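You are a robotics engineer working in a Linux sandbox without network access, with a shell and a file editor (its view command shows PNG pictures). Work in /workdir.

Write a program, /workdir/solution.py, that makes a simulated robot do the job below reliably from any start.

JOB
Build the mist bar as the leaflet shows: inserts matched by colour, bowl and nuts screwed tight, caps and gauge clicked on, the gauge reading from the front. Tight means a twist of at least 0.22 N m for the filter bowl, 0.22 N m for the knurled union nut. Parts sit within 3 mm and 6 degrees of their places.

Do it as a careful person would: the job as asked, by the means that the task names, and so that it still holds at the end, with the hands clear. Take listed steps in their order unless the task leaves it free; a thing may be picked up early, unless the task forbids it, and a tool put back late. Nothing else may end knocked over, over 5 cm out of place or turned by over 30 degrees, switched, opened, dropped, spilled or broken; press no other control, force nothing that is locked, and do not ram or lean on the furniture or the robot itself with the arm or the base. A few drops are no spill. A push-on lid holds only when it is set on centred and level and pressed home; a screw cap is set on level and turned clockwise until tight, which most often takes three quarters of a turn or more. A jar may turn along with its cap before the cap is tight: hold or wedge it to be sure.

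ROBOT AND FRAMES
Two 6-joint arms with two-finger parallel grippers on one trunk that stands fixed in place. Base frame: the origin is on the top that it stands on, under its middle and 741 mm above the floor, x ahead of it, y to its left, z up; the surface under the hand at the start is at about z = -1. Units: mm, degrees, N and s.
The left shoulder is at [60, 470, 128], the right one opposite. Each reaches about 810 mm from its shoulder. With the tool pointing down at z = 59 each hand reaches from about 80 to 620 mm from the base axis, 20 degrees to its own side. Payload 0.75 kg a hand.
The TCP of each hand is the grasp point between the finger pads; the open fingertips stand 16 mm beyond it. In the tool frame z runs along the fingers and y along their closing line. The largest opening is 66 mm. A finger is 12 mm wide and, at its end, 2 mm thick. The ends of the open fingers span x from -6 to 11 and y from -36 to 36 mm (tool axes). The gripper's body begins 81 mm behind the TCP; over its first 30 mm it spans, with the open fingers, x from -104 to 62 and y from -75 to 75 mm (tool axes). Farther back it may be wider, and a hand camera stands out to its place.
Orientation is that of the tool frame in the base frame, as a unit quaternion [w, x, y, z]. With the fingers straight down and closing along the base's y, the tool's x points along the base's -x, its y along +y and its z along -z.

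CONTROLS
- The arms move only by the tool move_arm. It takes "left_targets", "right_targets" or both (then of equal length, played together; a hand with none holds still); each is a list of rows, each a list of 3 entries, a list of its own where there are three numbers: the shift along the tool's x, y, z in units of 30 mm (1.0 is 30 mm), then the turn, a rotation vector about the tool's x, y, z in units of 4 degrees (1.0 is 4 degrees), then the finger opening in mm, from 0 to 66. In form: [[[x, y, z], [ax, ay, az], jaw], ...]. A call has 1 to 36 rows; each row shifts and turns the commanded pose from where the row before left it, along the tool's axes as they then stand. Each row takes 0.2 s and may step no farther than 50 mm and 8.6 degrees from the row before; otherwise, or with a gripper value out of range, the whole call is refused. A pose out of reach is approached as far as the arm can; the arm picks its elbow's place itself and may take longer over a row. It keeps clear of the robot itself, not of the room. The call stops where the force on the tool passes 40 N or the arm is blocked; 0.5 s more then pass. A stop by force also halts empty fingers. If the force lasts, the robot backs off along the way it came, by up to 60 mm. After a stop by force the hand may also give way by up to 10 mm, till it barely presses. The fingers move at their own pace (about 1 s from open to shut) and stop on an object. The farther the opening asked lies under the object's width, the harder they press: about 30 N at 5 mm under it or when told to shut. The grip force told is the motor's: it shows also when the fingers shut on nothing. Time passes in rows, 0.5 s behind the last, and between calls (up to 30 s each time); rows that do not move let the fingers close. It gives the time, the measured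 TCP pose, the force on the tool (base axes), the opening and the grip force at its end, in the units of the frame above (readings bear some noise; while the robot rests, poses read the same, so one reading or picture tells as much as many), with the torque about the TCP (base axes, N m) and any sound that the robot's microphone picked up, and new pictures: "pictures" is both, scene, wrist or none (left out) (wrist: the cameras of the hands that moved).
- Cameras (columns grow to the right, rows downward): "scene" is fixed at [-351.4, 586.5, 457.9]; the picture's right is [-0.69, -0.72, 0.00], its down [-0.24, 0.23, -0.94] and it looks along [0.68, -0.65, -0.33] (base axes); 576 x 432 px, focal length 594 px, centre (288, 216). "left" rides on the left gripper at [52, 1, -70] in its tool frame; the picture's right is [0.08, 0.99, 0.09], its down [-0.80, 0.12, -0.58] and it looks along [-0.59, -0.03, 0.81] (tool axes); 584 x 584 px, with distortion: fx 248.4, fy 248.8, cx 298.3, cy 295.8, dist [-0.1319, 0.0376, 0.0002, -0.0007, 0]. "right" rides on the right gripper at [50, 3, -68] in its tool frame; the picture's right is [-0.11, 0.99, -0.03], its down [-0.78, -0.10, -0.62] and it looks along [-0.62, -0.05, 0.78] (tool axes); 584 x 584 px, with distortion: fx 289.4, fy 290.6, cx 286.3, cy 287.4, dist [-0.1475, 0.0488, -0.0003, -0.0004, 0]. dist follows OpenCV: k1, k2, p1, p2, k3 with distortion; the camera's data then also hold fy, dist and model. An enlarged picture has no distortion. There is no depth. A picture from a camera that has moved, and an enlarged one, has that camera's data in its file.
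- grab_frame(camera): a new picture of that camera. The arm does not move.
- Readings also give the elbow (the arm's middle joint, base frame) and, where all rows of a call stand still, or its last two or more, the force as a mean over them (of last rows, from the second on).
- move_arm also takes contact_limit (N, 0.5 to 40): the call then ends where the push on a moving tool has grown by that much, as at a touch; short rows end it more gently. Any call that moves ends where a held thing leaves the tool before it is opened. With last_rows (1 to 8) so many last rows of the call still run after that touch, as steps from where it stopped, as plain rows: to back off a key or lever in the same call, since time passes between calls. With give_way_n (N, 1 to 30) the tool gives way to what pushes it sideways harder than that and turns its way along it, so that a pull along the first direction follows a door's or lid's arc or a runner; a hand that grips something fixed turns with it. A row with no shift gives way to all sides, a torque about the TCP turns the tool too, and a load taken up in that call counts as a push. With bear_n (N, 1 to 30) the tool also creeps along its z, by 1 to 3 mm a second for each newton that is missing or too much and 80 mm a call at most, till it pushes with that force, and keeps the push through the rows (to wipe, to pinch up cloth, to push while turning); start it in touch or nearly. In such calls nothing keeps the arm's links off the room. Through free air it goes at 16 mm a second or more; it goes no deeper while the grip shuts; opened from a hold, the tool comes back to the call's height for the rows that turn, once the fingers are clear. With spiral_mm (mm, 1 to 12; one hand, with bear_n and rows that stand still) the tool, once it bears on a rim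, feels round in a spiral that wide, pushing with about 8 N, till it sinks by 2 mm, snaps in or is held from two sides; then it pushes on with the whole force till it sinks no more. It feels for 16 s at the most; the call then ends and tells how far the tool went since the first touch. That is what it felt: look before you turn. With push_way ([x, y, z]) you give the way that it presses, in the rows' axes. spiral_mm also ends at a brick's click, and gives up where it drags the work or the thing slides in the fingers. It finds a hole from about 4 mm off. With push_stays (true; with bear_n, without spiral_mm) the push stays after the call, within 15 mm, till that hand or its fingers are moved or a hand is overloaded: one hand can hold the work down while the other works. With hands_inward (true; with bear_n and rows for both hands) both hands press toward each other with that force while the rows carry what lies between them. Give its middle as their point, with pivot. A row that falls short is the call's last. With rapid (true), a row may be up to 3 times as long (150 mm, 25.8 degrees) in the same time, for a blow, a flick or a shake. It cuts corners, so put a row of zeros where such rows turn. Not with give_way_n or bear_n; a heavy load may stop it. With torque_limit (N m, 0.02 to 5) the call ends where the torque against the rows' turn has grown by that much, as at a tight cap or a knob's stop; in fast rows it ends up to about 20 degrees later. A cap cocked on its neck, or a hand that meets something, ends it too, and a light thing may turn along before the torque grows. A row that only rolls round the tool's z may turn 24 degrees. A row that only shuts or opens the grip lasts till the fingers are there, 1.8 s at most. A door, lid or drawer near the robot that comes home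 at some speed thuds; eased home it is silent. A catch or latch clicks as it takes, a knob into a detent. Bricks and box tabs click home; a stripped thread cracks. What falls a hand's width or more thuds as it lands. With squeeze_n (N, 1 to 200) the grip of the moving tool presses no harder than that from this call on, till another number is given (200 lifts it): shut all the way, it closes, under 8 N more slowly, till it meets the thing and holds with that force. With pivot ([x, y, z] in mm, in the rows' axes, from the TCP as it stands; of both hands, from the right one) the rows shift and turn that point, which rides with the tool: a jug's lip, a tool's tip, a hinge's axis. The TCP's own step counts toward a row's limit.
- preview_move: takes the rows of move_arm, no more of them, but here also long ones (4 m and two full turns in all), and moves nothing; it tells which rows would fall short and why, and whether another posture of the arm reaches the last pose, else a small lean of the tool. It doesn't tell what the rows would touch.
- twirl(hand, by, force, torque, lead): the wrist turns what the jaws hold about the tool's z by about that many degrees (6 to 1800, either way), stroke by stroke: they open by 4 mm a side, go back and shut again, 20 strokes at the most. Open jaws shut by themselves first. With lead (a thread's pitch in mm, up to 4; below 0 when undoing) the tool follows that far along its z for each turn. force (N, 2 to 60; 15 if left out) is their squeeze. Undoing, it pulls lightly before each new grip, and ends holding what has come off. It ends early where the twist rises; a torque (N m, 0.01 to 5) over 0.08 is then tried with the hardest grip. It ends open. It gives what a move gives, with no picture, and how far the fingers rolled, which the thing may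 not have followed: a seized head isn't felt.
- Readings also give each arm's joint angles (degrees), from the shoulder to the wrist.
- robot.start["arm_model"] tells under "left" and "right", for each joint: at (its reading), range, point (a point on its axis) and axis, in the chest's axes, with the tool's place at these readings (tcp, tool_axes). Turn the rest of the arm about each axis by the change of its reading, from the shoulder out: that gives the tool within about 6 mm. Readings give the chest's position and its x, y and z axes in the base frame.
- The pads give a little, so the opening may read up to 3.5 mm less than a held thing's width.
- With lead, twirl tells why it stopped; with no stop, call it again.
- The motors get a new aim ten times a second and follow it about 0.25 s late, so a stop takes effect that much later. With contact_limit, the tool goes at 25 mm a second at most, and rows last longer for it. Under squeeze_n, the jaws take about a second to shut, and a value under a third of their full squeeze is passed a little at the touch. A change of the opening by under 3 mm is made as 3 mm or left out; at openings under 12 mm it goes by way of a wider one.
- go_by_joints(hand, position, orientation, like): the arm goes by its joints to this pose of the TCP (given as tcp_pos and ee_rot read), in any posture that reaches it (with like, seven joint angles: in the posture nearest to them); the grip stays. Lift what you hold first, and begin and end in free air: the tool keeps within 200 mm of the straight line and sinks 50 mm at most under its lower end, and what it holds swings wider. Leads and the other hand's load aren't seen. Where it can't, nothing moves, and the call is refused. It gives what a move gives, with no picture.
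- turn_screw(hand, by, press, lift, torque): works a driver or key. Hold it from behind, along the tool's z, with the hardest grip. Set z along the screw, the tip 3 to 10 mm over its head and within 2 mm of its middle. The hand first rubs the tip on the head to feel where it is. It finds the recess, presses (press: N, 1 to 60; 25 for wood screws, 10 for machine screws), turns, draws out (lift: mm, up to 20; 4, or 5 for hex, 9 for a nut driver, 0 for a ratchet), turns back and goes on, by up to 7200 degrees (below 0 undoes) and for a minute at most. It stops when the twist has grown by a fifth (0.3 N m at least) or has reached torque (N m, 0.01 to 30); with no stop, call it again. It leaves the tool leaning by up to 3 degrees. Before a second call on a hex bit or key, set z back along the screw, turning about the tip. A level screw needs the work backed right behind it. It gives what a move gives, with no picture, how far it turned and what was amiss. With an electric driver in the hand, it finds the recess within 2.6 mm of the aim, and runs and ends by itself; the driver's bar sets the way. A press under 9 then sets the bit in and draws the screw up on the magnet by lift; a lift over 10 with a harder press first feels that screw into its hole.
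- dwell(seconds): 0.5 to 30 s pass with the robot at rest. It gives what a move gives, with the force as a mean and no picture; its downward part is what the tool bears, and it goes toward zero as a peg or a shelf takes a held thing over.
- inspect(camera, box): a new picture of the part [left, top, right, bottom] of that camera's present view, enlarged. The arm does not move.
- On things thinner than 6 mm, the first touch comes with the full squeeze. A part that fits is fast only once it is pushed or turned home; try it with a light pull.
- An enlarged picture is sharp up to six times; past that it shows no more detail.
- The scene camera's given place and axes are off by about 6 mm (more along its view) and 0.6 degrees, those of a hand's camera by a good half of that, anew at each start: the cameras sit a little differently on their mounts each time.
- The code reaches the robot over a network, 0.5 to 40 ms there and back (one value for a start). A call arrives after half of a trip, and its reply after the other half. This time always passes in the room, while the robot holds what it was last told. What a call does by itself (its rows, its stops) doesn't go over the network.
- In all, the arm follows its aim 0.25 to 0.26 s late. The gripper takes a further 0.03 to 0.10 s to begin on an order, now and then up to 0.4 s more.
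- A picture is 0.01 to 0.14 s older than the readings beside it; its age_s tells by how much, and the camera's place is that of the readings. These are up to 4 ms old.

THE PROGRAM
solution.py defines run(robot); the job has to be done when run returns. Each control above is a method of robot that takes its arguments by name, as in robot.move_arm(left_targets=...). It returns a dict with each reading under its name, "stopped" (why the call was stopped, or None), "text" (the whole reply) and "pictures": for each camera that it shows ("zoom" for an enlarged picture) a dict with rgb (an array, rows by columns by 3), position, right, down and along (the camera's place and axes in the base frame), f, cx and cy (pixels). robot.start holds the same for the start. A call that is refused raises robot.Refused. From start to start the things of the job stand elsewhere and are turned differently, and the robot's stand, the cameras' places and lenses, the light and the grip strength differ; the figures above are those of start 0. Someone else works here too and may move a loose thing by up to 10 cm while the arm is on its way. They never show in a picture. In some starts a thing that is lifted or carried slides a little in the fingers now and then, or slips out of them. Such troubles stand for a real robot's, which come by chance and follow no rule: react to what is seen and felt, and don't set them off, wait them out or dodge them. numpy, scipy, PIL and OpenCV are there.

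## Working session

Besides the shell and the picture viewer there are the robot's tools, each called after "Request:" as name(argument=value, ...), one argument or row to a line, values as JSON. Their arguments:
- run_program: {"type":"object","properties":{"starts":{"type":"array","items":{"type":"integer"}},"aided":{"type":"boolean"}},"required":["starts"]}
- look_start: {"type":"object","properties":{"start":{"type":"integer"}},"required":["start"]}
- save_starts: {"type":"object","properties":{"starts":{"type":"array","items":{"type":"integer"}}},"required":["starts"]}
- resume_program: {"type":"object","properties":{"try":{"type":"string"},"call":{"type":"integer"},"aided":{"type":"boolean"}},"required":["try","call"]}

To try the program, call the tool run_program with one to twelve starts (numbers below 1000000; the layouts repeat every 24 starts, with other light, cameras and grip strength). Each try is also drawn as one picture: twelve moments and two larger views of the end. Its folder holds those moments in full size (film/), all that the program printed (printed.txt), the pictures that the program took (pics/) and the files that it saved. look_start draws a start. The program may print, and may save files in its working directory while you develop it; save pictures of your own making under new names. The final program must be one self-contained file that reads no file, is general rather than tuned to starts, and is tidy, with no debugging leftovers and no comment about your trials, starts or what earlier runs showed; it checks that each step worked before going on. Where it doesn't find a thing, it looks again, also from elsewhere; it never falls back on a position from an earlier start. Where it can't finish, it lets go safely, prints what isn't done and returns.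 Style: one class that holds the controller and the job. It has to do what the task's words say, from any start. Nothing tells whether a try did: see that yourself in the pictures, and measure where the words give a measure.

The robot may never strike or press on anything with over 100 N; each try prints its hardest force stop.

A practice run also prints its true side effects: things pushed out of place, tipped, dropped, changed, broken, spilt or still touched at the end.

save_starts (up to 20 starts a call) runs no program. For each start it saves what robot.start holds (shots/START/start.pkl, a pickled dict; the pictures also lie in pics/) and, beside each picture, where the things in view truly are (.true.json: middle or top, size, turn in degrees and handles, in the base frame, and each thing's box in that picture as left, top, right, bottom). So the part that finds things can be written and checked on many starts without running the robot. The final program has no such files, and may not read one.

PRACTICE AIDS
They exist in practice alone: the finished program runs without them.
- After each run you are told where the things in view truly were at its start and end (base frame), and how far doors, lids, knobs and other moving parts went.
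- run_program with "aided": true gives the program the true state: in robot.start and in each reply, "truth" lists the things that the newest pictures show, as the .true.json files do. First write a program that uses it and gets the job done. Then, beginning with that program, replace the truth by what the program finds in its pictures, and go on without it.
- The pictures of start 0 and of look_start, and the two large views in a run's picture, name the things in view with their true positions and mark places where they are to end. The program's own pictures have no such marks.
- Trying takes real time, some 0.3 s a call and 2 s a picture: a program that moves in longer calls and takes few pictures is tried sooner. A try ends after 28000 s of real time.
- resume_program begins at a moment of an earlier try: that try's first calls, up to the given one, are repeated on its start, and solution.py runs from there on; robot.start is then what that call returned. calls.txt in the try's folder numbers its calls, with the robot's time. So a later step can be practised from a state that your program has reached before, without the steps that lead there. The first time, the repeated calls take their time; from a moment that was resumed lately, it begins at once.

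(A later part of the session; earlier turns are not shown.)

View /workdir/viz/a.png

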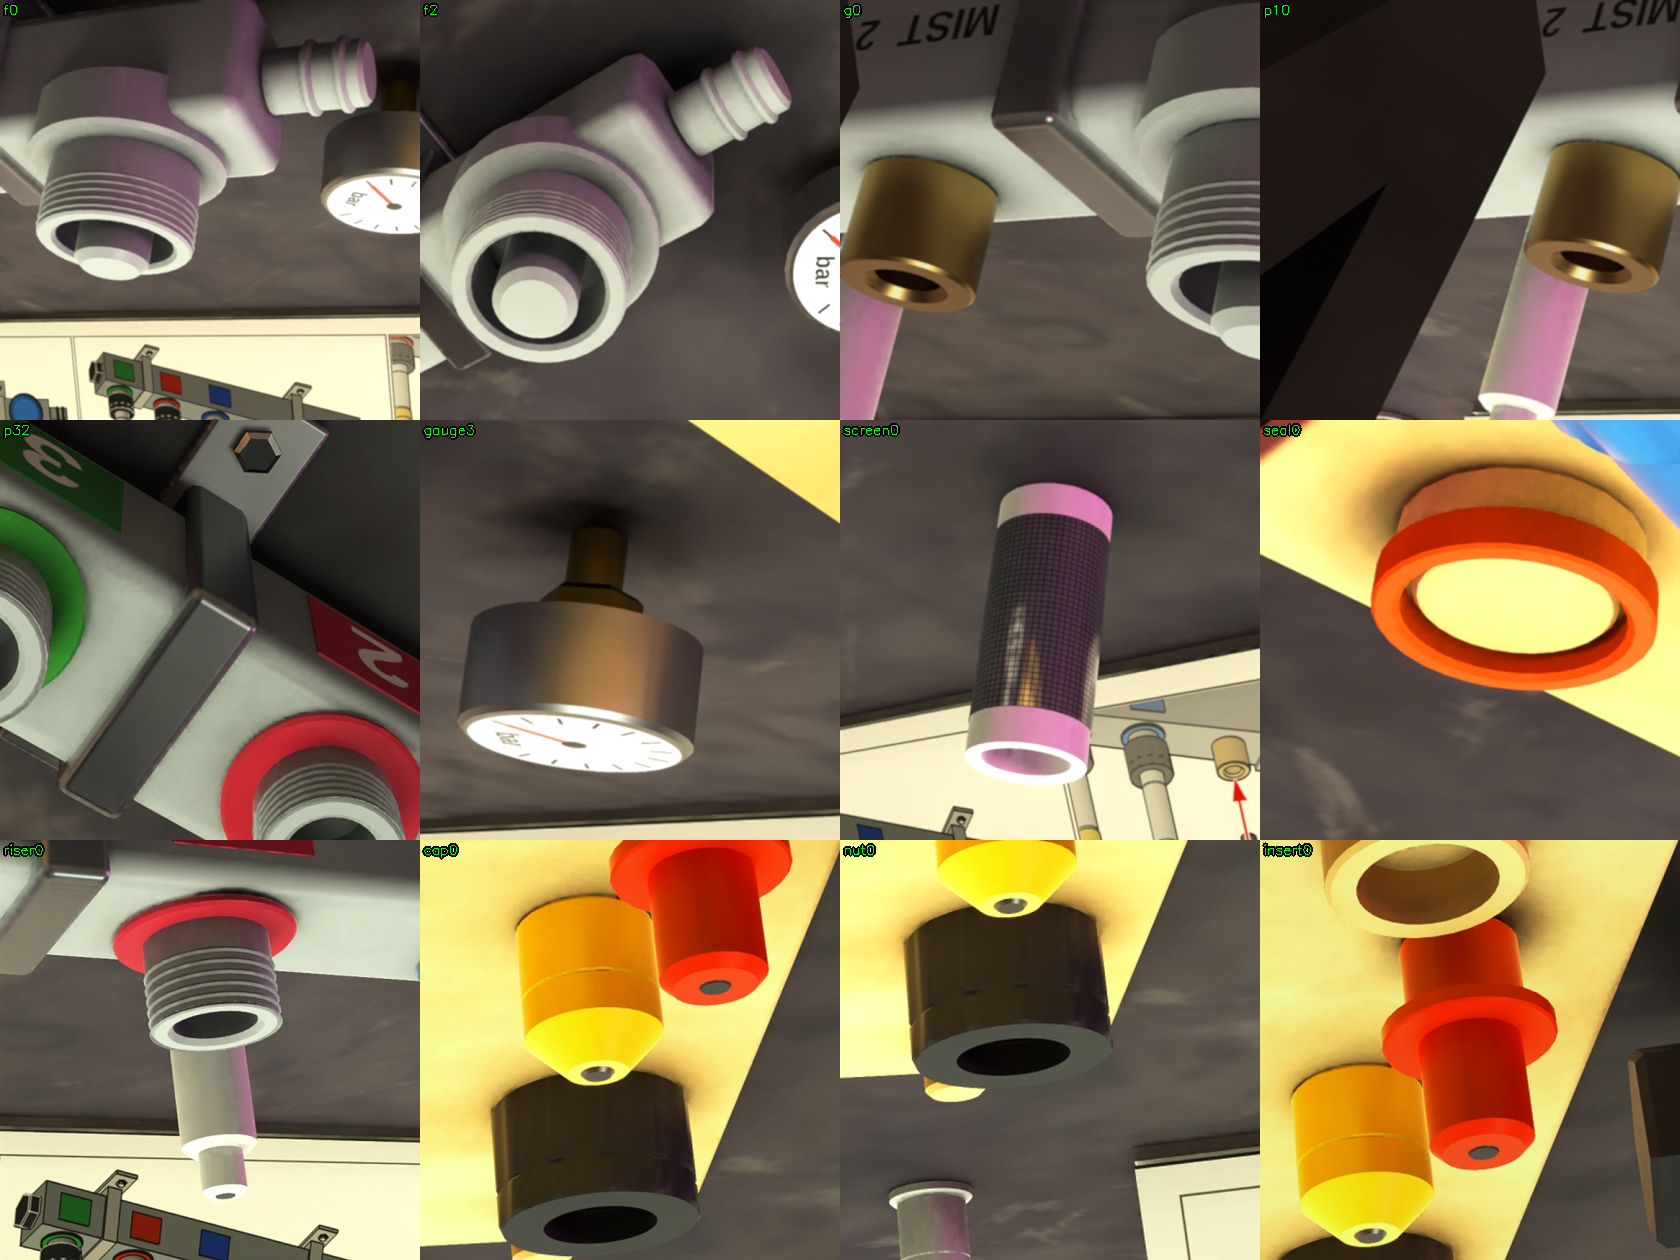

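```bash
cd /workdir && ls . src tools runs state && wc -l src/* tools/* dev.py
```

```text
.:
__pycache__
build.sh
dev.py
exp
mist.py
pics
runs
shots
solution.py
src
start0
state
tools
viz

runs:
002_start1
004_start21
005_start21
006_start21
006_start4
006_start7
007_start4
007_start7
008_start7
010_start0
010_start11
010_start12
011_start0

src:
00_head.py
10_math.py
30_motion.py
40_calib.py

state:
s0.pkl

tools:
ba.py
common.py
fitk.py
fitk2.py
fr.py
fr2.py
mont.py
rect.py
sfm.py
t_cal.py
   39 src/00_head.py
  105 src/10_math.py
  161 src/30_motion.py
  124 src/40_calib.py
   38 tools/ba.py
   15 tools/common.py
   35 tools/fitk.py
   38 tools/fitk2.py
   13 tools/fr.py
   10 tools/fr2.py
   14 tools/mont.py
   15 tools/rect.py
   51 tools/sfm.py
   19 tools/t_cal.py
   61 dev.py
  738 total
```

```bash
cd /workdir && cat src/00_head.py src/10_math.py src/30_motion.py
```

```text
"""Builds the mist bar of the leaflet with two soft arms and their hand cameras.

The arms first calibrate themselves from overlapping pictures of the bench. Every part is a
body of revolution: it is spotted by colour, located by fitting its outline to the pictures,
measured again between the fingers, fitted, and checked in place before the next one is taken.
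Lengths are in mm and angles in radians unless a name says otherwise.
"""
from itertools import combinations, product
from types import SimpleNamespace as Record

import cv2
import numpy as np
from scipy.linalg import block_diag
from scipy.ndimage import map_coordinates
from scipy.sparse import coo_matrix
from scipy.sparse.csgraph import connected_components
from scipy.spatial.transform import Rotation

cv2.setNumThreads(1)

DEG = np.pi / 180
UP = np.array([0.0, 0.0, 1.0])
HANDS = ("left", "right")

# The arms: link lengths, the bend built into the upper arm, and half of each joint's friction band.
UPPER_ARM, FOREARM, WRIST_TO_TCP, ELBOW_CRANK = 305.85, 300.0, 199.7, 11.227 * DEG
JOINTS = [0, 1, 3, 4, 5, 6]
JOINT_LOW = np.array([-170, -95, 24, -120, 14, -170]) * DEG
JOINT_HIGH = np.array([170, 67, 170, 120, 123, 170]) * DEG
FRICTION_BAND = np.array([0.15, 0.9, 0.25, 0.12, 0.2, 0.15]) * DEG
# Expected size of the calibration terms: joint offsets, sag, camera shift and camera turn.
CALIBRATION_SPREAD = np.r_[np.array([1, 1, 1, 2, 2, 2, .3, .3, .6, .6]) * DEG, [3.5] * 3, [0.3 * DEG] * 3]

# Views from above everything on the bench: bearing (toward the other arm), radius, and in degrees
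# the hand's roll, its lean outward and its lean sideways.
TRAVEL_HEIGHT = 300.0
SURVEY = [(-20, 330, 0, 0, 0), (5, 250, 120, 0, 0), (15, 470, -25, 18, 0), (30, 380, -110, 0, 15),
          (40, 300, 20, -10, -15), (48, 520, 0, 22, 0), (60, 440, 100, 5, 0), (70, 400, -50, 0, -12),
          (78, 470, 10, 12, 10), (95, 250, 40, 0, 0), (125, 260, -20, 8, 0)]


def unit(v):
    v = np.asarray(v, float)
    return v / (np.linalg.norm(v, axis=-1, keepdims=True) + 1e-12)


def turn(vector):
    """Rotation matrix of a rotation vector."""
    return cv2.Rodrigues(np.asarray(vector, float))[0]


def turn_of(matrix):
    """Rotation vector of a rotation matrix."""
    return Rotation.from_matrix(matrix[:3, :3]).as_rotvec()


def about_z(angle):
    c, s = np.cos(angle), np.sin(angle)
    return np.array([[c, -s, 0], [s, c, 0], [0, 0, 1]])


def about_y(angle):
    c, s = np.cos(angle), np.sin(angle)
    return np.array([[c, 0, s], [0, 1, 0], [-s, 0, c]])


def frame(rotation=np.eye(3), origin=(0, 0, 0)):
    pose = np.eye(4)
    pose[:3, :3], pose[:3, 3] = rotation, origin
    return pose


def inverse(pose):
    return frame(pose[:3, :3].T, -pose[:3, :3].T @ pose[:3, 3])


def carried(pose, points):
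    """Points given in a frame, expressed in that frame's parent."""
    return np.asarray(points, float) @ pose[:3, :3].T + pose[:3, 3]


def shifted(pose, shift):
    return frame(pose[:3, :3], pose[:3, 3] + shift)


def angle_between(a, b):
    return np.arccos(np.clip(np.dot(unit(a), unit(b)), -1, 1))


def wrapped(angle):
    return (angle + np.pi) % (2 * np.pi) - np.pi


def arm_chain(shoulder, q):
    """Tool pose, and a point on and the direction of each joint's axis."""
    waist = about_z(q[0])
    elbow = shoulder + waist @ about_y(q[1] + ELBOW_CRANK)[:, 2] * UPPER_ARM
    forearm = waist @ about_y(q[1] + q[2]) @ about_z(q[3])
    wrist = elbow + forearm[:, 2] * FOREARM
    tool = forearm @ about_y(q[4]) @ about_z(q[5])
    points = np.array([shoulder, shoulder, elbow, wrist, wrist, wrist])
    axes = np.array([UP, waist[:, 1], waist[:, 1], forearm[:, 2], forearm[:, 1], tool[:, 2]])
    return frame(tool, wrist + tool[:, 2] * WRIST_TO_TCP), points, axes


def arm_jacobian(shoulder, q, point):
    _, points, axes = arm_chain(shoulder, q)
    return np.vstack([np.cross(axes, point - points).T, axes.T])


def arm_joints(shoulder, pose):
    """Elbow-up joint angles for a tool pose; a pose out of reach gives a straight elbow."""
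    x, y, z = pose[:3, 3] - pose[:3, 2] * WRIST_TO_TCP - shoulder
    cosine = (x * x + y * y + z * z - UPPER_ARM ** 2 - FOREARM ** 2) / (2 * UPPER_ARM * FOREARM)
    bend = np.arccos(min(1.0, max(-1.0, cosine)))
    upper = np.arctan2(np.hypot(x, y), z) - np.arctan2(FOREARM * np.sin(bend), UPPER_ARM + FOREARM * np.cos(bend))
    waist = np.arctan2(y, x)
    wrist = (about_z(waist) @ about_y(upper + bend)).T @ pose[:3, :3]
    return np.array([waist, upper - ELBOW_CRANK, bend + ELBOW_CRANK, np.arctan2(wrist[1, 2], wrist[0, 2]),
                     np.arccos(min(1.0, max(-1.0, wrist[2, 2]))), np.arctan2(wrist[2, 1], -wrist[2, 0])])


def project(view, points):
    """Pixel places of points in a view."""
    local = (np.asarray(points, float) - view.pose[:3, 3]) @ view.pose[:3, :3]
    return local[..., :2] / np.maximum(local[..., 2:], 1.0) * view.focal + view.centre


def rays(view, pixels):
    """Unit directions of the rays through pixels."""
    flat = (np.asarray(pixels, float) - view.centre) / view.focal
    return unit(np.concatenate([flat, np.ones_like(flat[..., :1])], -1)) @ view.pose[:3, :3].T


def on_level(view, pixels, height):
    """Where the rays through pixels meet a level plane."""
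    ray = rays(view, pixels)
    return view.pose[:3, 3] + ray * (height - view.pose[2, 3]) / np.minimum(ray[..., 2:], -0.02)


def crossing(origins, directions):
    """The point nearest to several rays."""
    across = np.eye(3) - directions[:, :, None] * directions[:, None, :]
    return np.linalg.solve(across.sum(0) + 1e-9 * np.eye(3), np.einsum("nij,nj->i", across, origins))


class MistBarBuilder:
    """The controller of the two arms and the job that it does."""

    def __init__(self, robot):
        self.robot = robot
        self.reading = robot.start
        self.arms = {hand: self.describe_arm(hand) for hand in HANDS}
        self.survey_views = []
        self.matches = {}
        self.landmarks = np.zeros((0, 3))
        self.table = 0.0
        self.scale = 1.0

    # ------------------------------------------------------------------ arms

    def describe_arm(self, hand):
        start = self.robot.start
        model, picture = start["arm_model"][hand], start["pictures"][hand]
        mirror = np.sign(model["axis"][0][2])
        shoulder = np.round(np.add(model["point"][1], start["chest position"]))
        arm = Record(name=hand, shoulder=shoulder, side=np.sign(shoulder[1]), lens=picture, jaw=66.0, load=None,
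                     signs=np.array([mirror, 1, 1, mirror, 1, mirror]), terms=np.zeros(len(CALIBRATION_SPREAD)))
        arm.aim = self.joints(arm)
        arm.mount = inverse(arm_chain(shoulder, arm.aim)[0]) @ self.picture_pose(picture)
        return arm

    def other(self, arm):
        return self.arms["left" if arm.name == "right" else "right"]

    def joints(self, arm):
        """The motors' angles, made finer than they are read with the help of the read tool pose."""
        q = np.array(self.reading[arm.name + "_joint angles"])[JOINTS] * DEG * arm.signs
        rotation = Rotation.from_quat(np.roll(self.reading[arm.name + "_ee_rot"], -1)).as_matrix()
        pose = arm_chain(arm.shoulder, q)[0]
        error = np.r_[self.reading[arm.name + "_tcp_pos"] - pose[:3, 3], turn_of(rotation @ pose[:3, :3].T)]
        weight = np.array([1 / 70] * 3 + [1] * 3)
        jacobian = arm_jacobian(arm.shoulder, q, pose[:3, 3]) * weight[:, None]
        return q + np.linalg.solve(jacobian.T @ jacobian + np.eye(6), jacobian.T @ (error * weight))

    @staticmethod
    def joint_error(arm, q):
        """How far the links stand from the motors' angles: fixed offsets and sag under their weight."""
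        pose, points, axes = arm_chain(arm.shoulder, q)
        reach = pose[:3, 3] - 110 * pose[:3, 2] - points[1:5]
        lever = (axes[1:5, 0] * reach[:, 1] - axes[1:5, 1] * reach[:, 0]) / 300
        return arm.terms[:6] + np.r_[0, arm.terms[6:10] * lever, 0]

    def tool_at(self, arm, q):
        """The true tool pose at these motor angles."""
        return arm_chain(arm.shoulder, q + self.joint_error(arm, q))[0]

    def tool(self, arm):
        return self.tool_at(arm, self.joints(arm))

    def camera_at(self, arm, q):
        return self.tool_at(arm, q) @ arm.mount @ frame(turn(arm.terms[13:]), arm.terms[10:13])

    def motors_for(self, arm, pose):
        """Motor angles that truly bring the tool to a pose."""
        q = arm_joints(arm.shoulder, pose)
        return q - self.joint_error(arm, q)

    @staticmethod
    def in_range(q, margin=0.0):
        return bool(np.all(q > JOINT_LOW + margin) and np.all(q < JOINT_HIGH - margin))

    def opening(self, arm):
        return self.reading[arm.name + "_opening"]

    def call(self, control, **arguments):
        reply = getattr(self.robot, control)(**arguments)
        if "clock" in reply:
            self.reading = reply
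        return reply

    def play(self, arm, aims, **options):
        """Send motor angles as rows. Returns why the move was stopped, or None."""
        for first in range(0, len(aims), 36):
            rows, last = [], arm_chain(arm.shoulder, arm.aim)[0]
            for q in aims[first:first + 36]:
                pose = arm_chain(arm.shoulder, q)[0]
                step, last, arm.aim = inverse(last) @ pose, pose, q
                rows.append([(step[:3, 3] / 30).round(6).tolist(), (turn_of(step) / (4 * DEG)).round(6).tolist(),
                             float(arm.jaw)])
            reply = self.call("move_arm", **{arm.name + "_targets": rows}, **options)
            if reply["stopped"]:
                self.forget_aim(arm)
                return reply["stopped"]
        return None

    def forget_aim(self, arm):
        """After a move that the robot ended or steered itself, its aim is about where it stands."""
        arm.aim = self.joints(arm)

    def correct_aim(self, arm):
        """In free air each joint rests within its friction band of the aim, which keeps the aim's estimate true."""
        q = self.joints(arm)
        arm.aim = np.clip(arm.aim, q - FRICTION_BAND, q + FRICTION_BAND)

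    def paced(self, arm, corners, speed):
        """Motor angles, one set a row, along a path in joint space, eased in and out."""
        corners = np.array(corners)
        cost = [0.0]
        for a, b in zip(corners[:-1], corners[1:]):
            middle = (a + b) / 2
            rate = arm_jacobian(arm.shoulder, middle, arm_chain(arm.shoulder, middle)[0][:3, 3]) @ (b - a)
            cost.append(cost[-1] + max(np.linalg.norm(rate[:3]) / speed, np.linalg.norm(rate[3:]) / (7 * DEG),
                                       np.abs(b - a).max() / (10 * DEG), 1e-6))
        steps = np.r_[0.4, np.ones(max(0, int(np.ceil(cost[-1] - 1.3)))), 0.6, 0.3] if cost[-1] > 0.4 else np.ones(1)
        marks = np.cumsum(steps) / steps.sum() * cost[-1]
        return list(np.array([np.interp(marks, cost, column) for column in corners.T]).T)

    def swing(self, arm, goals, speed=40.0):
        """Move along straight lines in joint space through these motor angles."""
        corners = [arm.aim]
        for goal in goals:
            count = int(np.abs(goal - corners[-1]).max() / (3 * DEG)) + 2
            corners += list(np.linspace(corners[-1], goal, count)[1:])
        stopped = self.play(arm, self.paced(arm, corners, speed) + [goals[-1]])
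        self.correct_aim(arm)
        return stopped

    def set_jaw(self, arm, opening, **options):
        arm.jaw = float(np.clip(opening, 0, 66))
        return self.play(arm, [arm.aim] * 3, **options)

    @staticmethod
    def outlook(arm, bearing, radius, roll, lean, sway, height=TRAVEL_HEIGHT):
        """A tool pose over the bench, given as in SURVEY."""
        heading = about_z(-arm.side * bearing * DEG)
        rotation = heading @ about_y(np.pi - lean * DEG) @ turn([sway * DEG, 0, 0]) @ about_z(-arm.side * roll * DEG)
        return frame(rotation, np.r_[arm.shoulder[:2], height] + heading[:, 0] * radius)

    # ------------------------------------------------------------------ pictures

    @staticmethod
    def picture_pose(picture):
        axes = np.array([picture["right"], picture["down"], picture["along"]]).T
        return frame(Rotation.from_matrix(axes).as_matrix(), picture["position"])

    def snap(self, arm, points=None):
        """An enlarged picture of a hand's camera that holds these points, or of all ahead of the fingers."""
        lens = arm.lens
        size = np.array(lens["rgb"].shape[1::-1])
        low, high = np.array([-0.85, -1.3]), np.array([0.85, 0.4])
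        if points is not None:
            flat = project(Record(pose=self.camera_at(arm, self.joints(arm)), focal=1.0, centre=0.0), points)
            low, high = np.clip(flat.min(0), -1.6, 1.6), np.clip(flat.max(0), -1.6, 1.6)
        corners = np.array(list(product(*zip(low, high))))
        square = (corners ** 2).sum(1, keepdims=True)
        pixels = corners * (1 + lens["dist"][0] * square + lens["dist"][1] * square ** 2) * lens["f"]
        pixels += [lens["cx"], lens["cy"]]
        first = np.clip(pixels.min(0), 0, size - 60)
        box = np.r_[first, np.clip(pixels.max(0), first + 60, size)]
        picture = self.call("inspect", camera=arm.name, box=[int(v) for v in box])["pictures"]["zoom"]
        q = arm_joints(arm.shoulder, self.picture_pose(picture) @ inverse(arm.mount))
        return Record(arm=arm, q=q, pose=self.camera_at(arm, q), tool=self.tool_at(arm, q), jaw=self.opening(arm),
                      rgb=np.ascontiguousarray(picture["rgb"], np.uint8), focal=float(picture["f"]),
                      centre=np.array([picture["cx"], picture["cy"]]) - 0.5)
```

```bash
cd /workdir && cat src/40_calib.py dev.py runs/010_start0/solution.py runs/011_start0/solution.py build.sh tools/rect.py tools/t_cal.py tools/mont.py
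```

```text
    # ------------------------------------------------------------------ calibration

    @staticmethod
    def find_features(view):
        grey = cv2.cvtColor(view.rgb, cv2.COLOR_RGB2GRAY)
        lit = cv2.erode((cv2.GaussianBlur(grey, (0, 0), 2) > 30).astype(np.uint8), np.ones((9, 9), np.uint8))
        keys, codes = cv2.SIFT_create(1200, contrastThreshold=0.012).detectAndCompute(grey, lit)
        view.spots = np.array([key.pt for key in keys]).reshape(-1, 2) - 0.25
        view.codes = np.sqrt(codes / codes.sum(1, keepdims=True)) if keys else np.zeros((0, 128), np.float32)

    @staticmethod
    def match_features(a, b):
        """Index pairs of features that look alike in two views and like no other."""
        if min(len(a.codes), len(b.codes)) < 10:
            return np.zeros((0, 2), int)
        likeness = a.codes @ b.codes.T
        own, best = np.arange(len(likeness)), likeness.argmax(1)
        top = likeness[own, best]
        mutual = likeness.max(0)[best] <= top
        likeness[own, best] = 0
        return np.c_[own, best][mutual & (1 - top < 0.6 * (1 - likeness.max(1)))]

    def link_features(self, tolerance):
        """Chain the matches that agree with the views' poses. Returns points and their sightings."""
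        views = self.survey_views
        first = np.cumsum([0] + [len(view.spots) for view in views])
        ray = np.vstack([rays(view, view.spots) for view in views])
        flat = np.vstack([(view.spots - view.centre) / view.focal for view in views])
        eye = np.array([view.pose[:3, 3] for view in views])
        links = []
        for (i, j), pairs in self.matches.items():
            pairs = pairs + first[[i, j]]
            normal = unit(np.cross(eye[j] - eye[i], ray[pairs[:, 0]]))
            pairs = pairs[np.abs((normal * ray[pairs[:, 1]]).sum(1)) < tolerance]
            pairs = pairs[np.linalg.norm(flat[pairs[:, 0]] - flat[pairs[:, 1]], axis=1) > 0.02]
            if tolerance > DEG:
                if len(pairs) < 12:
                    continue
                good = cv2.findEssentialMat(flat[pairs[:, 0]], flat[pairs[:, 1]], np.eye(3), cv2.RANSAC,
                                            0.99, 0.004, 100)[1]
                pairs = pairs[good.ravel() > 0] if good is not None and good.sum() >= 12 else pairs[:0]
            links.append(pairs)
        links = np.vstack(links)
        label = connected_components(coo_matrix((np.ones(len(links)), links.T), (len(ray), len(ray))), False)[1]
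        owner = np.repeat(np.arange(len(views)), np.diff(first))
        linked = np.unique(links)
        linked = linked[np.argsort(label[linked], kind="stable")]
        points, sightings = [], []
        for track in np.split(linked, np.flatnonzero(np.diff(label[linked])) + 1):
            if len(set(owner[track])) < len(track) or (ray[track] @ ray[track].T).min() > np.cos(9 * DEG):
                continue
            point = crossing(eye[owner[track]], ray[track])
            agree = (unit(point - eye[owner[track]]) * ray[track]).sum(1).min() > np.cos(1.5 * tolerance)
            if agree and np.linalg.norm(point) < 1500:
                sightings += [(owner[k], len(points), *flat[k]) for k in track]
                points.append(point)
        return np.array(points), np.array(sightings)

    def set_terms(self, terms):
        """Take these calibration terms for both arms and give the survey's camera poses under them."""
        for arm, own in zip(self.arms.values(), terms.reshape(2, -1)):
            arm.terms = own.copy()
        for view in self.survey_views:
            view.pose, view.tool = self.camera_at(view.arm, view.q), self.tool_at(view.arm, view.q)
        return np.array([view.pose for view in self.survey_views])

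    def adjust_bundle(self, points, sightings, blur):
        """Least squares over the calibration terms and the points; blur is the first tolerance in pixels."""
        seen_by, seen = sightings[:, :2].astype(int).T
        spread = np.tile(CALIBRATION_SPREAD, 2)
        terms = np.concatenate([arm.terms for arm in self.arms.values()])
        count, focal = len(self.survey_views), 330.0
        for step in range(14):
            if step % 5 == 0:
                back = np.linalg.inv(self.set_terms(terms))
                nudges = np.array([back @ self.set_terms(terms + nudge) for nudge in np.diag(spread) * 1e-4])
                effect = nudges[:, :, [0, 1, 2, 2, 0, 1], [3, 3, 3, 1, 2, 0]].reshape(len(terms), -1).T / spread * 1e4
            poses = self.set_terms(terms)[seen_by]
            local = np.einsum("nji,nj->ni", poses[:, :3, :3], points[seen] - poses[:, :3, 3])
            depth = np.maximum(local[:, 2:], 20)
            miss = (local[:, :2] / depth - sightings[:, 2:]) * focal
            error = np.linalg.norm(miss, axis=1)
            tolerance = max(0.7, blur * 0.6 ** step)
            weight = 1 / np.hypot(tolerance, error) / np.hypot(1, error / (3 * tolerance))
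            slope = np.concatenate([np.tile(np.eye(2), (len(local), 1, 1)), -(local[:, :2] / depth)[..., None]], 2)
            slope *= (focal * weight / depth[:, 0])[:, None, None]
            by_pose = np.concatenate([-slope, np.cross(slope, local[:, None])], 2)
            by_point = slope @ poses[:, :3, :3].transpose(0, 2, 1)
            miss *= weight[:, None]
            pose_block, pose_pull = np.zeros((count, 6, 6)), np.zeros((count, 6))
            point_block, point_pull = np.tile(1e-4 * np.eye(3), (len(points), 1, 1)), np.zeros((len(points), 3))
            np.add.at(pose_block, seen_by, by_pose.transpose(0, 2, 1) @ by_pose)
            np.add.at(pose_pull, seen_by, np.einsum("nij,ni->nj", by_pose, miss))
            np.add.at(point_block, seen, by_point.transpose(0, 2, 1) @ by_point)
            np.add.at(point_pull, seen, np.einsum("nij,ni->nj", by_point, miss))
            mixed = np.zeros((len(points), 3, count, 6))
            mixed[seen, :, seen_by] = by_point.transpose(0, 2, 1) @ by_pose
            mixed = (mixed.reshape(-1, 6 * count) @ effect).reshape(len(points), 3, -1)
            ease = np.linalg.inv(point_block)
            eased = (ease @ mixed).reshape(-1, len(terms))
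            normal = effect.T @ block_diag(*pose_block) @ effect - mixed.reshape(eased.shape).T @ eased
            pull = effect.T @ pose_pull.ravel() - eased.T @ point_pull.ravel()
            change = -np.linalg.solve(normal + np.diag(25 / spread ** 2), pull + 25 * terms / spread ** 2)
            terms = terms + change
            points = points - np.einsum("nij,nj->ni", ease, point_pull + mixed @ change)
        self.set_terms(terms)
        self.landmarks = points[np.bincount(seen, error < 1.2, len(points)) >= 3]
        return float(np.median(error))

    def calibrate(self):
        """Find the joints' offsets and the cameras' true mounts from the survey's pictures."""
        views = self.survey_views
        rough = not self.matches
        for view in views:
            if not hasattr(view, "codes"):
                self.find_features(view)
        middles = [on_level(view, np.array(view.rgb.shape[1::-1]) / 2, self.table) for view in views]
        for i, j in combinations(range(len(views)), 2):
            if (i, j) not in self.matches and np.linalg.norm(middles[i] - middles[j]) < 480:
                self.matches[i, j] = self.match_features(views[i], views[j])
        if rough:
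            self.adjust_bundle(*self.link_features(10 * DEG), 30.0)
        return self.adjust_bundle(*self.link_features(0.6 * DEG), 3.0)
"""development wrapper: logging, state saving, offline replay"""
import os
os.environ['OPENBLAS_NUM_THREADS']='1'; os.environ['OMP_NUM_THREADS']='1'
import pickle, time, glob, json, sys
from mist import *
np.set_printoptions(precision=2,suppress=True,linewidth=200)
_out=[None]
def P(*a):
    if _out[0] is None: _out[0]=open('out.txt','w')
    print(*a,file=_out[0]); _out[0].flush()
class Logged:
    def __init__(s,robot):
        s._r=robot; s.start=robot.start; s.Refused=robot.Refused; s.f=open('log.pkl','wb'); s.n=0; s.rec('start',{},robot.start)
    def rec(s,name,kw,r):
        d={k:v for k,v in r.items() if k!='pictures'}
        d['pictures']={c:{k:v for k,v in p.items() if k!='rgb'} for c,p in r.get('pictures',{}).items()}
        pickle.dump((s.n,name,kw,d),s.f); s.f.flush()
    def __getattr__(s,name):
        def f(**kw):
            s.n+=1
            try: r=getattr(s._r,name)(**kw)
            except s.Refused as e:
                s.rec(name,kw,{'refused':str(e)}); raise
            s.rec(name,kw,r); return r
        return f
def readlog(run):
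    L=[];f=open(run+'/log.pkl','rb')
    while True:
        try: L.append(pickle.load(f))
        except Exception: break
    cnt={}
    for n,name,kw,r in L:
        for c,p in r.get('pictures',{}).items():
            if c not in cnt: cnt[c]=iter(sorted(glob.glob(f'{run}/pics/*_{c}.png'),key=lambda x:int(os.path.basename(x).split('_')[0])))
            p['file']=next(cnt[c],None)
    return L
class Diverged(BaseException): pass
class Replay:
    class Refused(Exception): pass
    def __init__(s,run,strict=False):
        s.L=readlog(run); s.n=0; s.start=s.load(s.L[0][3]); s.strict=strict
    def load(s,r):
        r=dict(r); r['pictures']={c:dict(p,rgb=cv2.imread(p['file'])[:,:,::-1]) for c,p in r['pictures'].items()}; return r
    def __getattr__(s,name):
        def f(**kw):
            s.n+=1
            if s.n>=len(s.L) or s.L[s.n][1]!=name: raise Diverged(s.n)
            if 'refused' in s.L[s.n][3]: raise s.Refused(s.L[s.n][3]['refused'])
            return s.load(s.L[s.n][3])
        return f
def truth(start):
    T={}
    for c in('scene','left','right'):
        for t in json.load(open(f'/workdir/shots/{start%24}/pics/000_{c}.true.json'))['things']: T[t['name'],tuple(t['centre'])]=t
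    return list(T.values())
def save_state(b,path,views=False):
    d={k:v for k,v in b.__dict__.items() if k not in('robot','reading') and not callable(v)}
    if not views: d['survey_views']=[]; d['matches']={}
    pickle.dump(d,open(path,'wb'))
def load_state(b,path): b.__dict__.update(pickle.load(open(path,'rb')))
def extra(r): return {k:v for k,v in r.items() if not k.startswith(('left_','right_','chest','left joints','right joints')) and k not in('text','pictures','truth','clock') and v is not None}
import sys; sys.path.insert(0,'/workdir')
from dev import *
def run(robot):
    t=time.time(); b=MistBarBuilder(Logged(robot))
    for arm in b.arms.values():
        T=b.tool(arm); r=T[:2,3]-arm.shoulder[:2]
        b.swing(arm,[b.motors_for(arm,b.outlook(arm,-arm.side*np.arctan2(r[1],r[0])/DEG,min(np.linalg.norm(r),430),abs(arm.aim[5])/DEG,8,0)),b.motors_for(arm,b.outlook(arm,0,260,0,0,0))])
    for arm in b.arms.values():
        arm.jaw=0
        for s in SURVEY:
            q=b.motors_for(arm,b.outlook(arm,*s)); st=b.swing(arm,[q]); P(s,b.in_range(q),q/DEG,(b.joints(arm)-q)/DEG,extra(b.reading))
            b.survey_views.append(b.snap(arm))
        b.swing(arm,[b.motors_for(arm,b.outlook(arm,0,260,0,0,0))])
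    P(time.time()-t)
import sys; sys.path.insert(0,'/workdir')
from dev import *
def cube(c,r): return np.array(c)+np.array([[1,0,0],[-1,0,0],[0,1,0],[0,-1,0],[0,0,1],[0,0,-1]])*r*1.2
def run(robot):
    b=MistBarBuilder.__new__(MistBarBuilder); b.robot=Logged(robot); load_state(b,'/workdir/state/s0.pkl'); P(list(robot.start))
    b.call('dwell',seconds=0.5); L,R=b.arms['left'],b.arms['right']; V={}
    for a in(L,R): b.forget_aim(a)
    def go(a,T):
        q=b.motors_for(a,T); assert b.in_range(q),q/DEG
        st=b.swing(a,[q]); P(st,(b.joints(a)-q)/DEG,extra(b.reading))
    try:
        L.jaw=R.jaw=66
        go(L,b.outlook(L,64.6,300,0,50,0))
        for yaw in(25.4,115.4):
            T=frame(about_z(yaw*DEG)@about_y(np.pi),[330,-100,290]); go(R,T)
            for jaw in((66,) if yaw<50 else (66,20,0)):
                b.set_jaw(R,jaw); T=b.tool(R)
                for k,(c,r) in enumerate((([-15,0,-90],125),([0,0,-15],45))):
                    v=b.snap(L,cube(carried(T,c),r)); v.T=T; v.o=b.opening(R); V[f'g{yaw:.0f}_{jaw}_{k}']=v
        R.jaw=66; go(R,b.outlook(R,0,260,0,0,0))
        def look(a,name,c,r,dyaw=0,elev=30,dist=230):
            c=np.array(c,float); az=np.arctan2(*(c-a.shoulder)[1::-1])+dyaw*DEG
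            Rm=about_z(az)@about_y(np.pi-(90-elev-36)*DEG); d=about_z(az)@[np.cos(elev*DEG),0,-np.sin(elev*DEG)]
            T=frame(Rm,c-d*(dist-87)); 
            go(a,shifted(b.tool(a),[0,0,max(0,190-b.tool(a)[2,3])])); go(a,shifted(T,[0,0,190-T[2,3]])); go(a,T)
            V[name]=b.snap(a,cube(c,r)); V[name].c=c
        def more(a,name,c,r): V[name]=b.snap(a,cube(c,r)); V[name].c=np.array(c,float)
        ports=dict(f=[275,107,55],g=[271,43,50],p1=[267,-12,50],p2=[263,-72,50],p3=[259,-132,50])
        for k,(dy,el) in enumerate(((35,25),(-40,28),(20,60))):
            look(L,f'f{k}',ports['f'],45,dy,el,240); more(L,f'g{k}',ports['g'],30); more(L,f'p1{k}',ports['p1'],30); more(L,f'gauge{k}',[319,146,18],30); more(L,f'barL{k}',ports['g'],150)
        look(L,'screen0',[427,164,29],40,0,25,260); look(L,'screen1',[427,164,29],35,0,70)
        look(L,'gauge3',[319,146,18],30,10,18,290)
        look(L,'seal0',[212,324,23],35,-100,30,250); look(L,'seal1',[212,324,23],35,-100,70)
        look(L,'bowl0',[295,355,33],45,-60,75); look(L,'bowl1',[295,355,33],45,100,35,240); look(L,'bowl2',[295,355,33],45,-130,35,240)
        go(L,shifted(b.tool(L),[0,0,120])); go(L,b.outlook(L,0,260,0,0,0))
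        for k,(dy,el) in enumerate(((-35,25),(40,28),(-20,65))):
            look(R,f'p3{k}',ports['p3'],30,dy,el,240); more(R,f'p2{k}',ports['p2'],30); more(R,f'riser{k}',[351,-60,34],42); more(R,f'barR{k}',ports['p2'],150)
        for k,(dy,el) in enumerate(((-50,25),(0,70))):
            look(R,f'cap{k}',[282,-235,19],17,dy,el,250); more(R,f'nut{k}',[346,-241,19],22); more(R,f'insert{k}',[246,-218,23],20)
    finally:
        pickle.dump((b.arms,V),open('views.pkl','wb'))
#!/bin/sh
cd /workdir; cat src/[0-9]*.py > mist.py
import sys; sys.path.insert(0,'/workdir')
from dev import *
from mont import mont
def rect(v,o,e1,e2,xr,yr,px=580,grid=5,gamma=1):
    k=px/max(xr[1]-xr[0],yr[1]-yr[0]); xs=xr[0]+np.arange(int((xr[1]-xr[0])*k))/k; ys=yr[1]-np.arange(int((yr[1]-yr[0])*k))/k
    Pn=np.array(o)+xs[None,:,None]*np.array(e1)+ys[:,None,None]*np.array(e2); uv=project(v,Pn).astype(np.float32)
    im=cv2.remap(v.rgb[:,:,::-1].copy(),uv[...,0],uv[...,1],cv2.INTER_CUBIC); im=(255*(im/255.)**gamma).astype(np.uint8); g=im.copy()
    for x in range(int(np.ceil(xr[0]/grid))*grid,int(xr[1])+1,grid): u=int(round((x-xr[0])*k)); cv2.line(g,(u,0),(u,9999),(255,255,0) if x%(2*grid)==0 else (128,128,128),1)
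    for y in range(int(np.ceil(yr[0]/grid))*grid,int(yr[1])+1,grid): u=int(round((yr[1]-y)*k)); cv2.line(g,(0,u),(9999,u),(255,255,0) if y%(2*grid)==0 else (128,128,128),1)
    im=cv2.addWeighted(im,.7,g,.3,0)
    for x in range(int(np.ceil(xr[0]/grid/2))*grid*2,int(xr[1])+1,2*grid): cv2.putText(im,str(x),(int((x-xr[0])*k)-8,im.shape[0]-4),0,.4,(0,255,255),1)
    for y in range(int(np.ceil(yr[0]/grid/2))*grid*2,int(yr[1])+1,2*grid): cv2.putText(im,str(y),(1,int((yr[1]-y)*k)+4),0,.4,(0,255,255),1)
    return im
def side(v,c,xr,yr,**kw):
    d=unit(np.r_[(np.array(c)-v.pose[:3,3])[:2],0]); return rect(v,c,np.cross(d,UP),UP,xr,yr,**kw)
import sys; sys.path.insert(0,'/workdir')
from dev import *
def load(run):
    R=Replay(run); b=MistBarBuilder(R)
    while R.n+1<len(R.L):
        n,name,kw,r=R.L[R.n+1]
        if name=='inspect': b.survey_views.append(b.snap(b.arms[kw['camera']])); b.survey_views[-1].truth=r.get('truth')
        else: b.call(name)
    return b
if __name__=='__main__':
  for run in sys.argv[1:]:
    b=load(run); t=time.time(); e=b.calibrate(); print(run,e,len(b.landmarks),time.time()-t)
    for a in b.arms.values(): print(a.terms[:10]/DEG,a.terms[10:13],a.terms[13:]/DEG)
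    D={}
    for v in b.survey_views:
        for t in v.truth or []:
            if 'box' in t and min(t['box'])>0 and max(t['box'])<584 and max(t['size'])<50: D.setdefault((t['name'],*t['centre']),[]).append((v.pose[:3,3],rays(v,np.reshape(t['box'],(2,2)).mean(0)-.5)))
    E=np.array([crossing(*map(np.array,zip(*o)))-k[1:] for k,o in D.items() if len(o)>=3]); print('truth err',len(E),E.mean(0),E.std(0))
    z=b.landmarks[:,2]; print(np.histogram(z,np.arange(-15,16,2))[0])
import sys, cv2, numpy as np
def mont(paths, cols, out, scale=1.0, labels=None):
    ims=[cv2.imread(p) if isinstance(p,str) else p for p in paths]
    ims=[cv2.resize(i,None,fx=scale,fy=scale,interpolation=cv2.INTER_AREA if scale<1 else cv2.INTER_CUBIC) for i in ims]
    h=max(i.shape[0] for i in ims); w=max(i.shape[1] for i in ims)
    rows=(len(ims)+cols-1)//cols
    M=np.zeros((rows*h,cols*w,3),np.uint8)
    for k,i in enumerate(ims):
        r,c=divmod(k,cols); M[r*h:r*h+i.shape[0],c*w:c*w+i.shape[1]]=i
        l=labels[k] if labels else (paths[k][-28:] if isinstance(paths[k],str) else str(k))
        cv2.putText(M,l,(c*w+3,r*h+14),0,0.45,(0,0,0),3);cv2.putText(M,l,(c*w+3,r*h+14),0,0.45,(0,255,0),1)
    cv2.imwrite(out,M)
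if __name__=='__main__':
    mont(sys.argv[4:],int(sys.argv[2]),sys.argv[1],float(sys.argv[3]))
```

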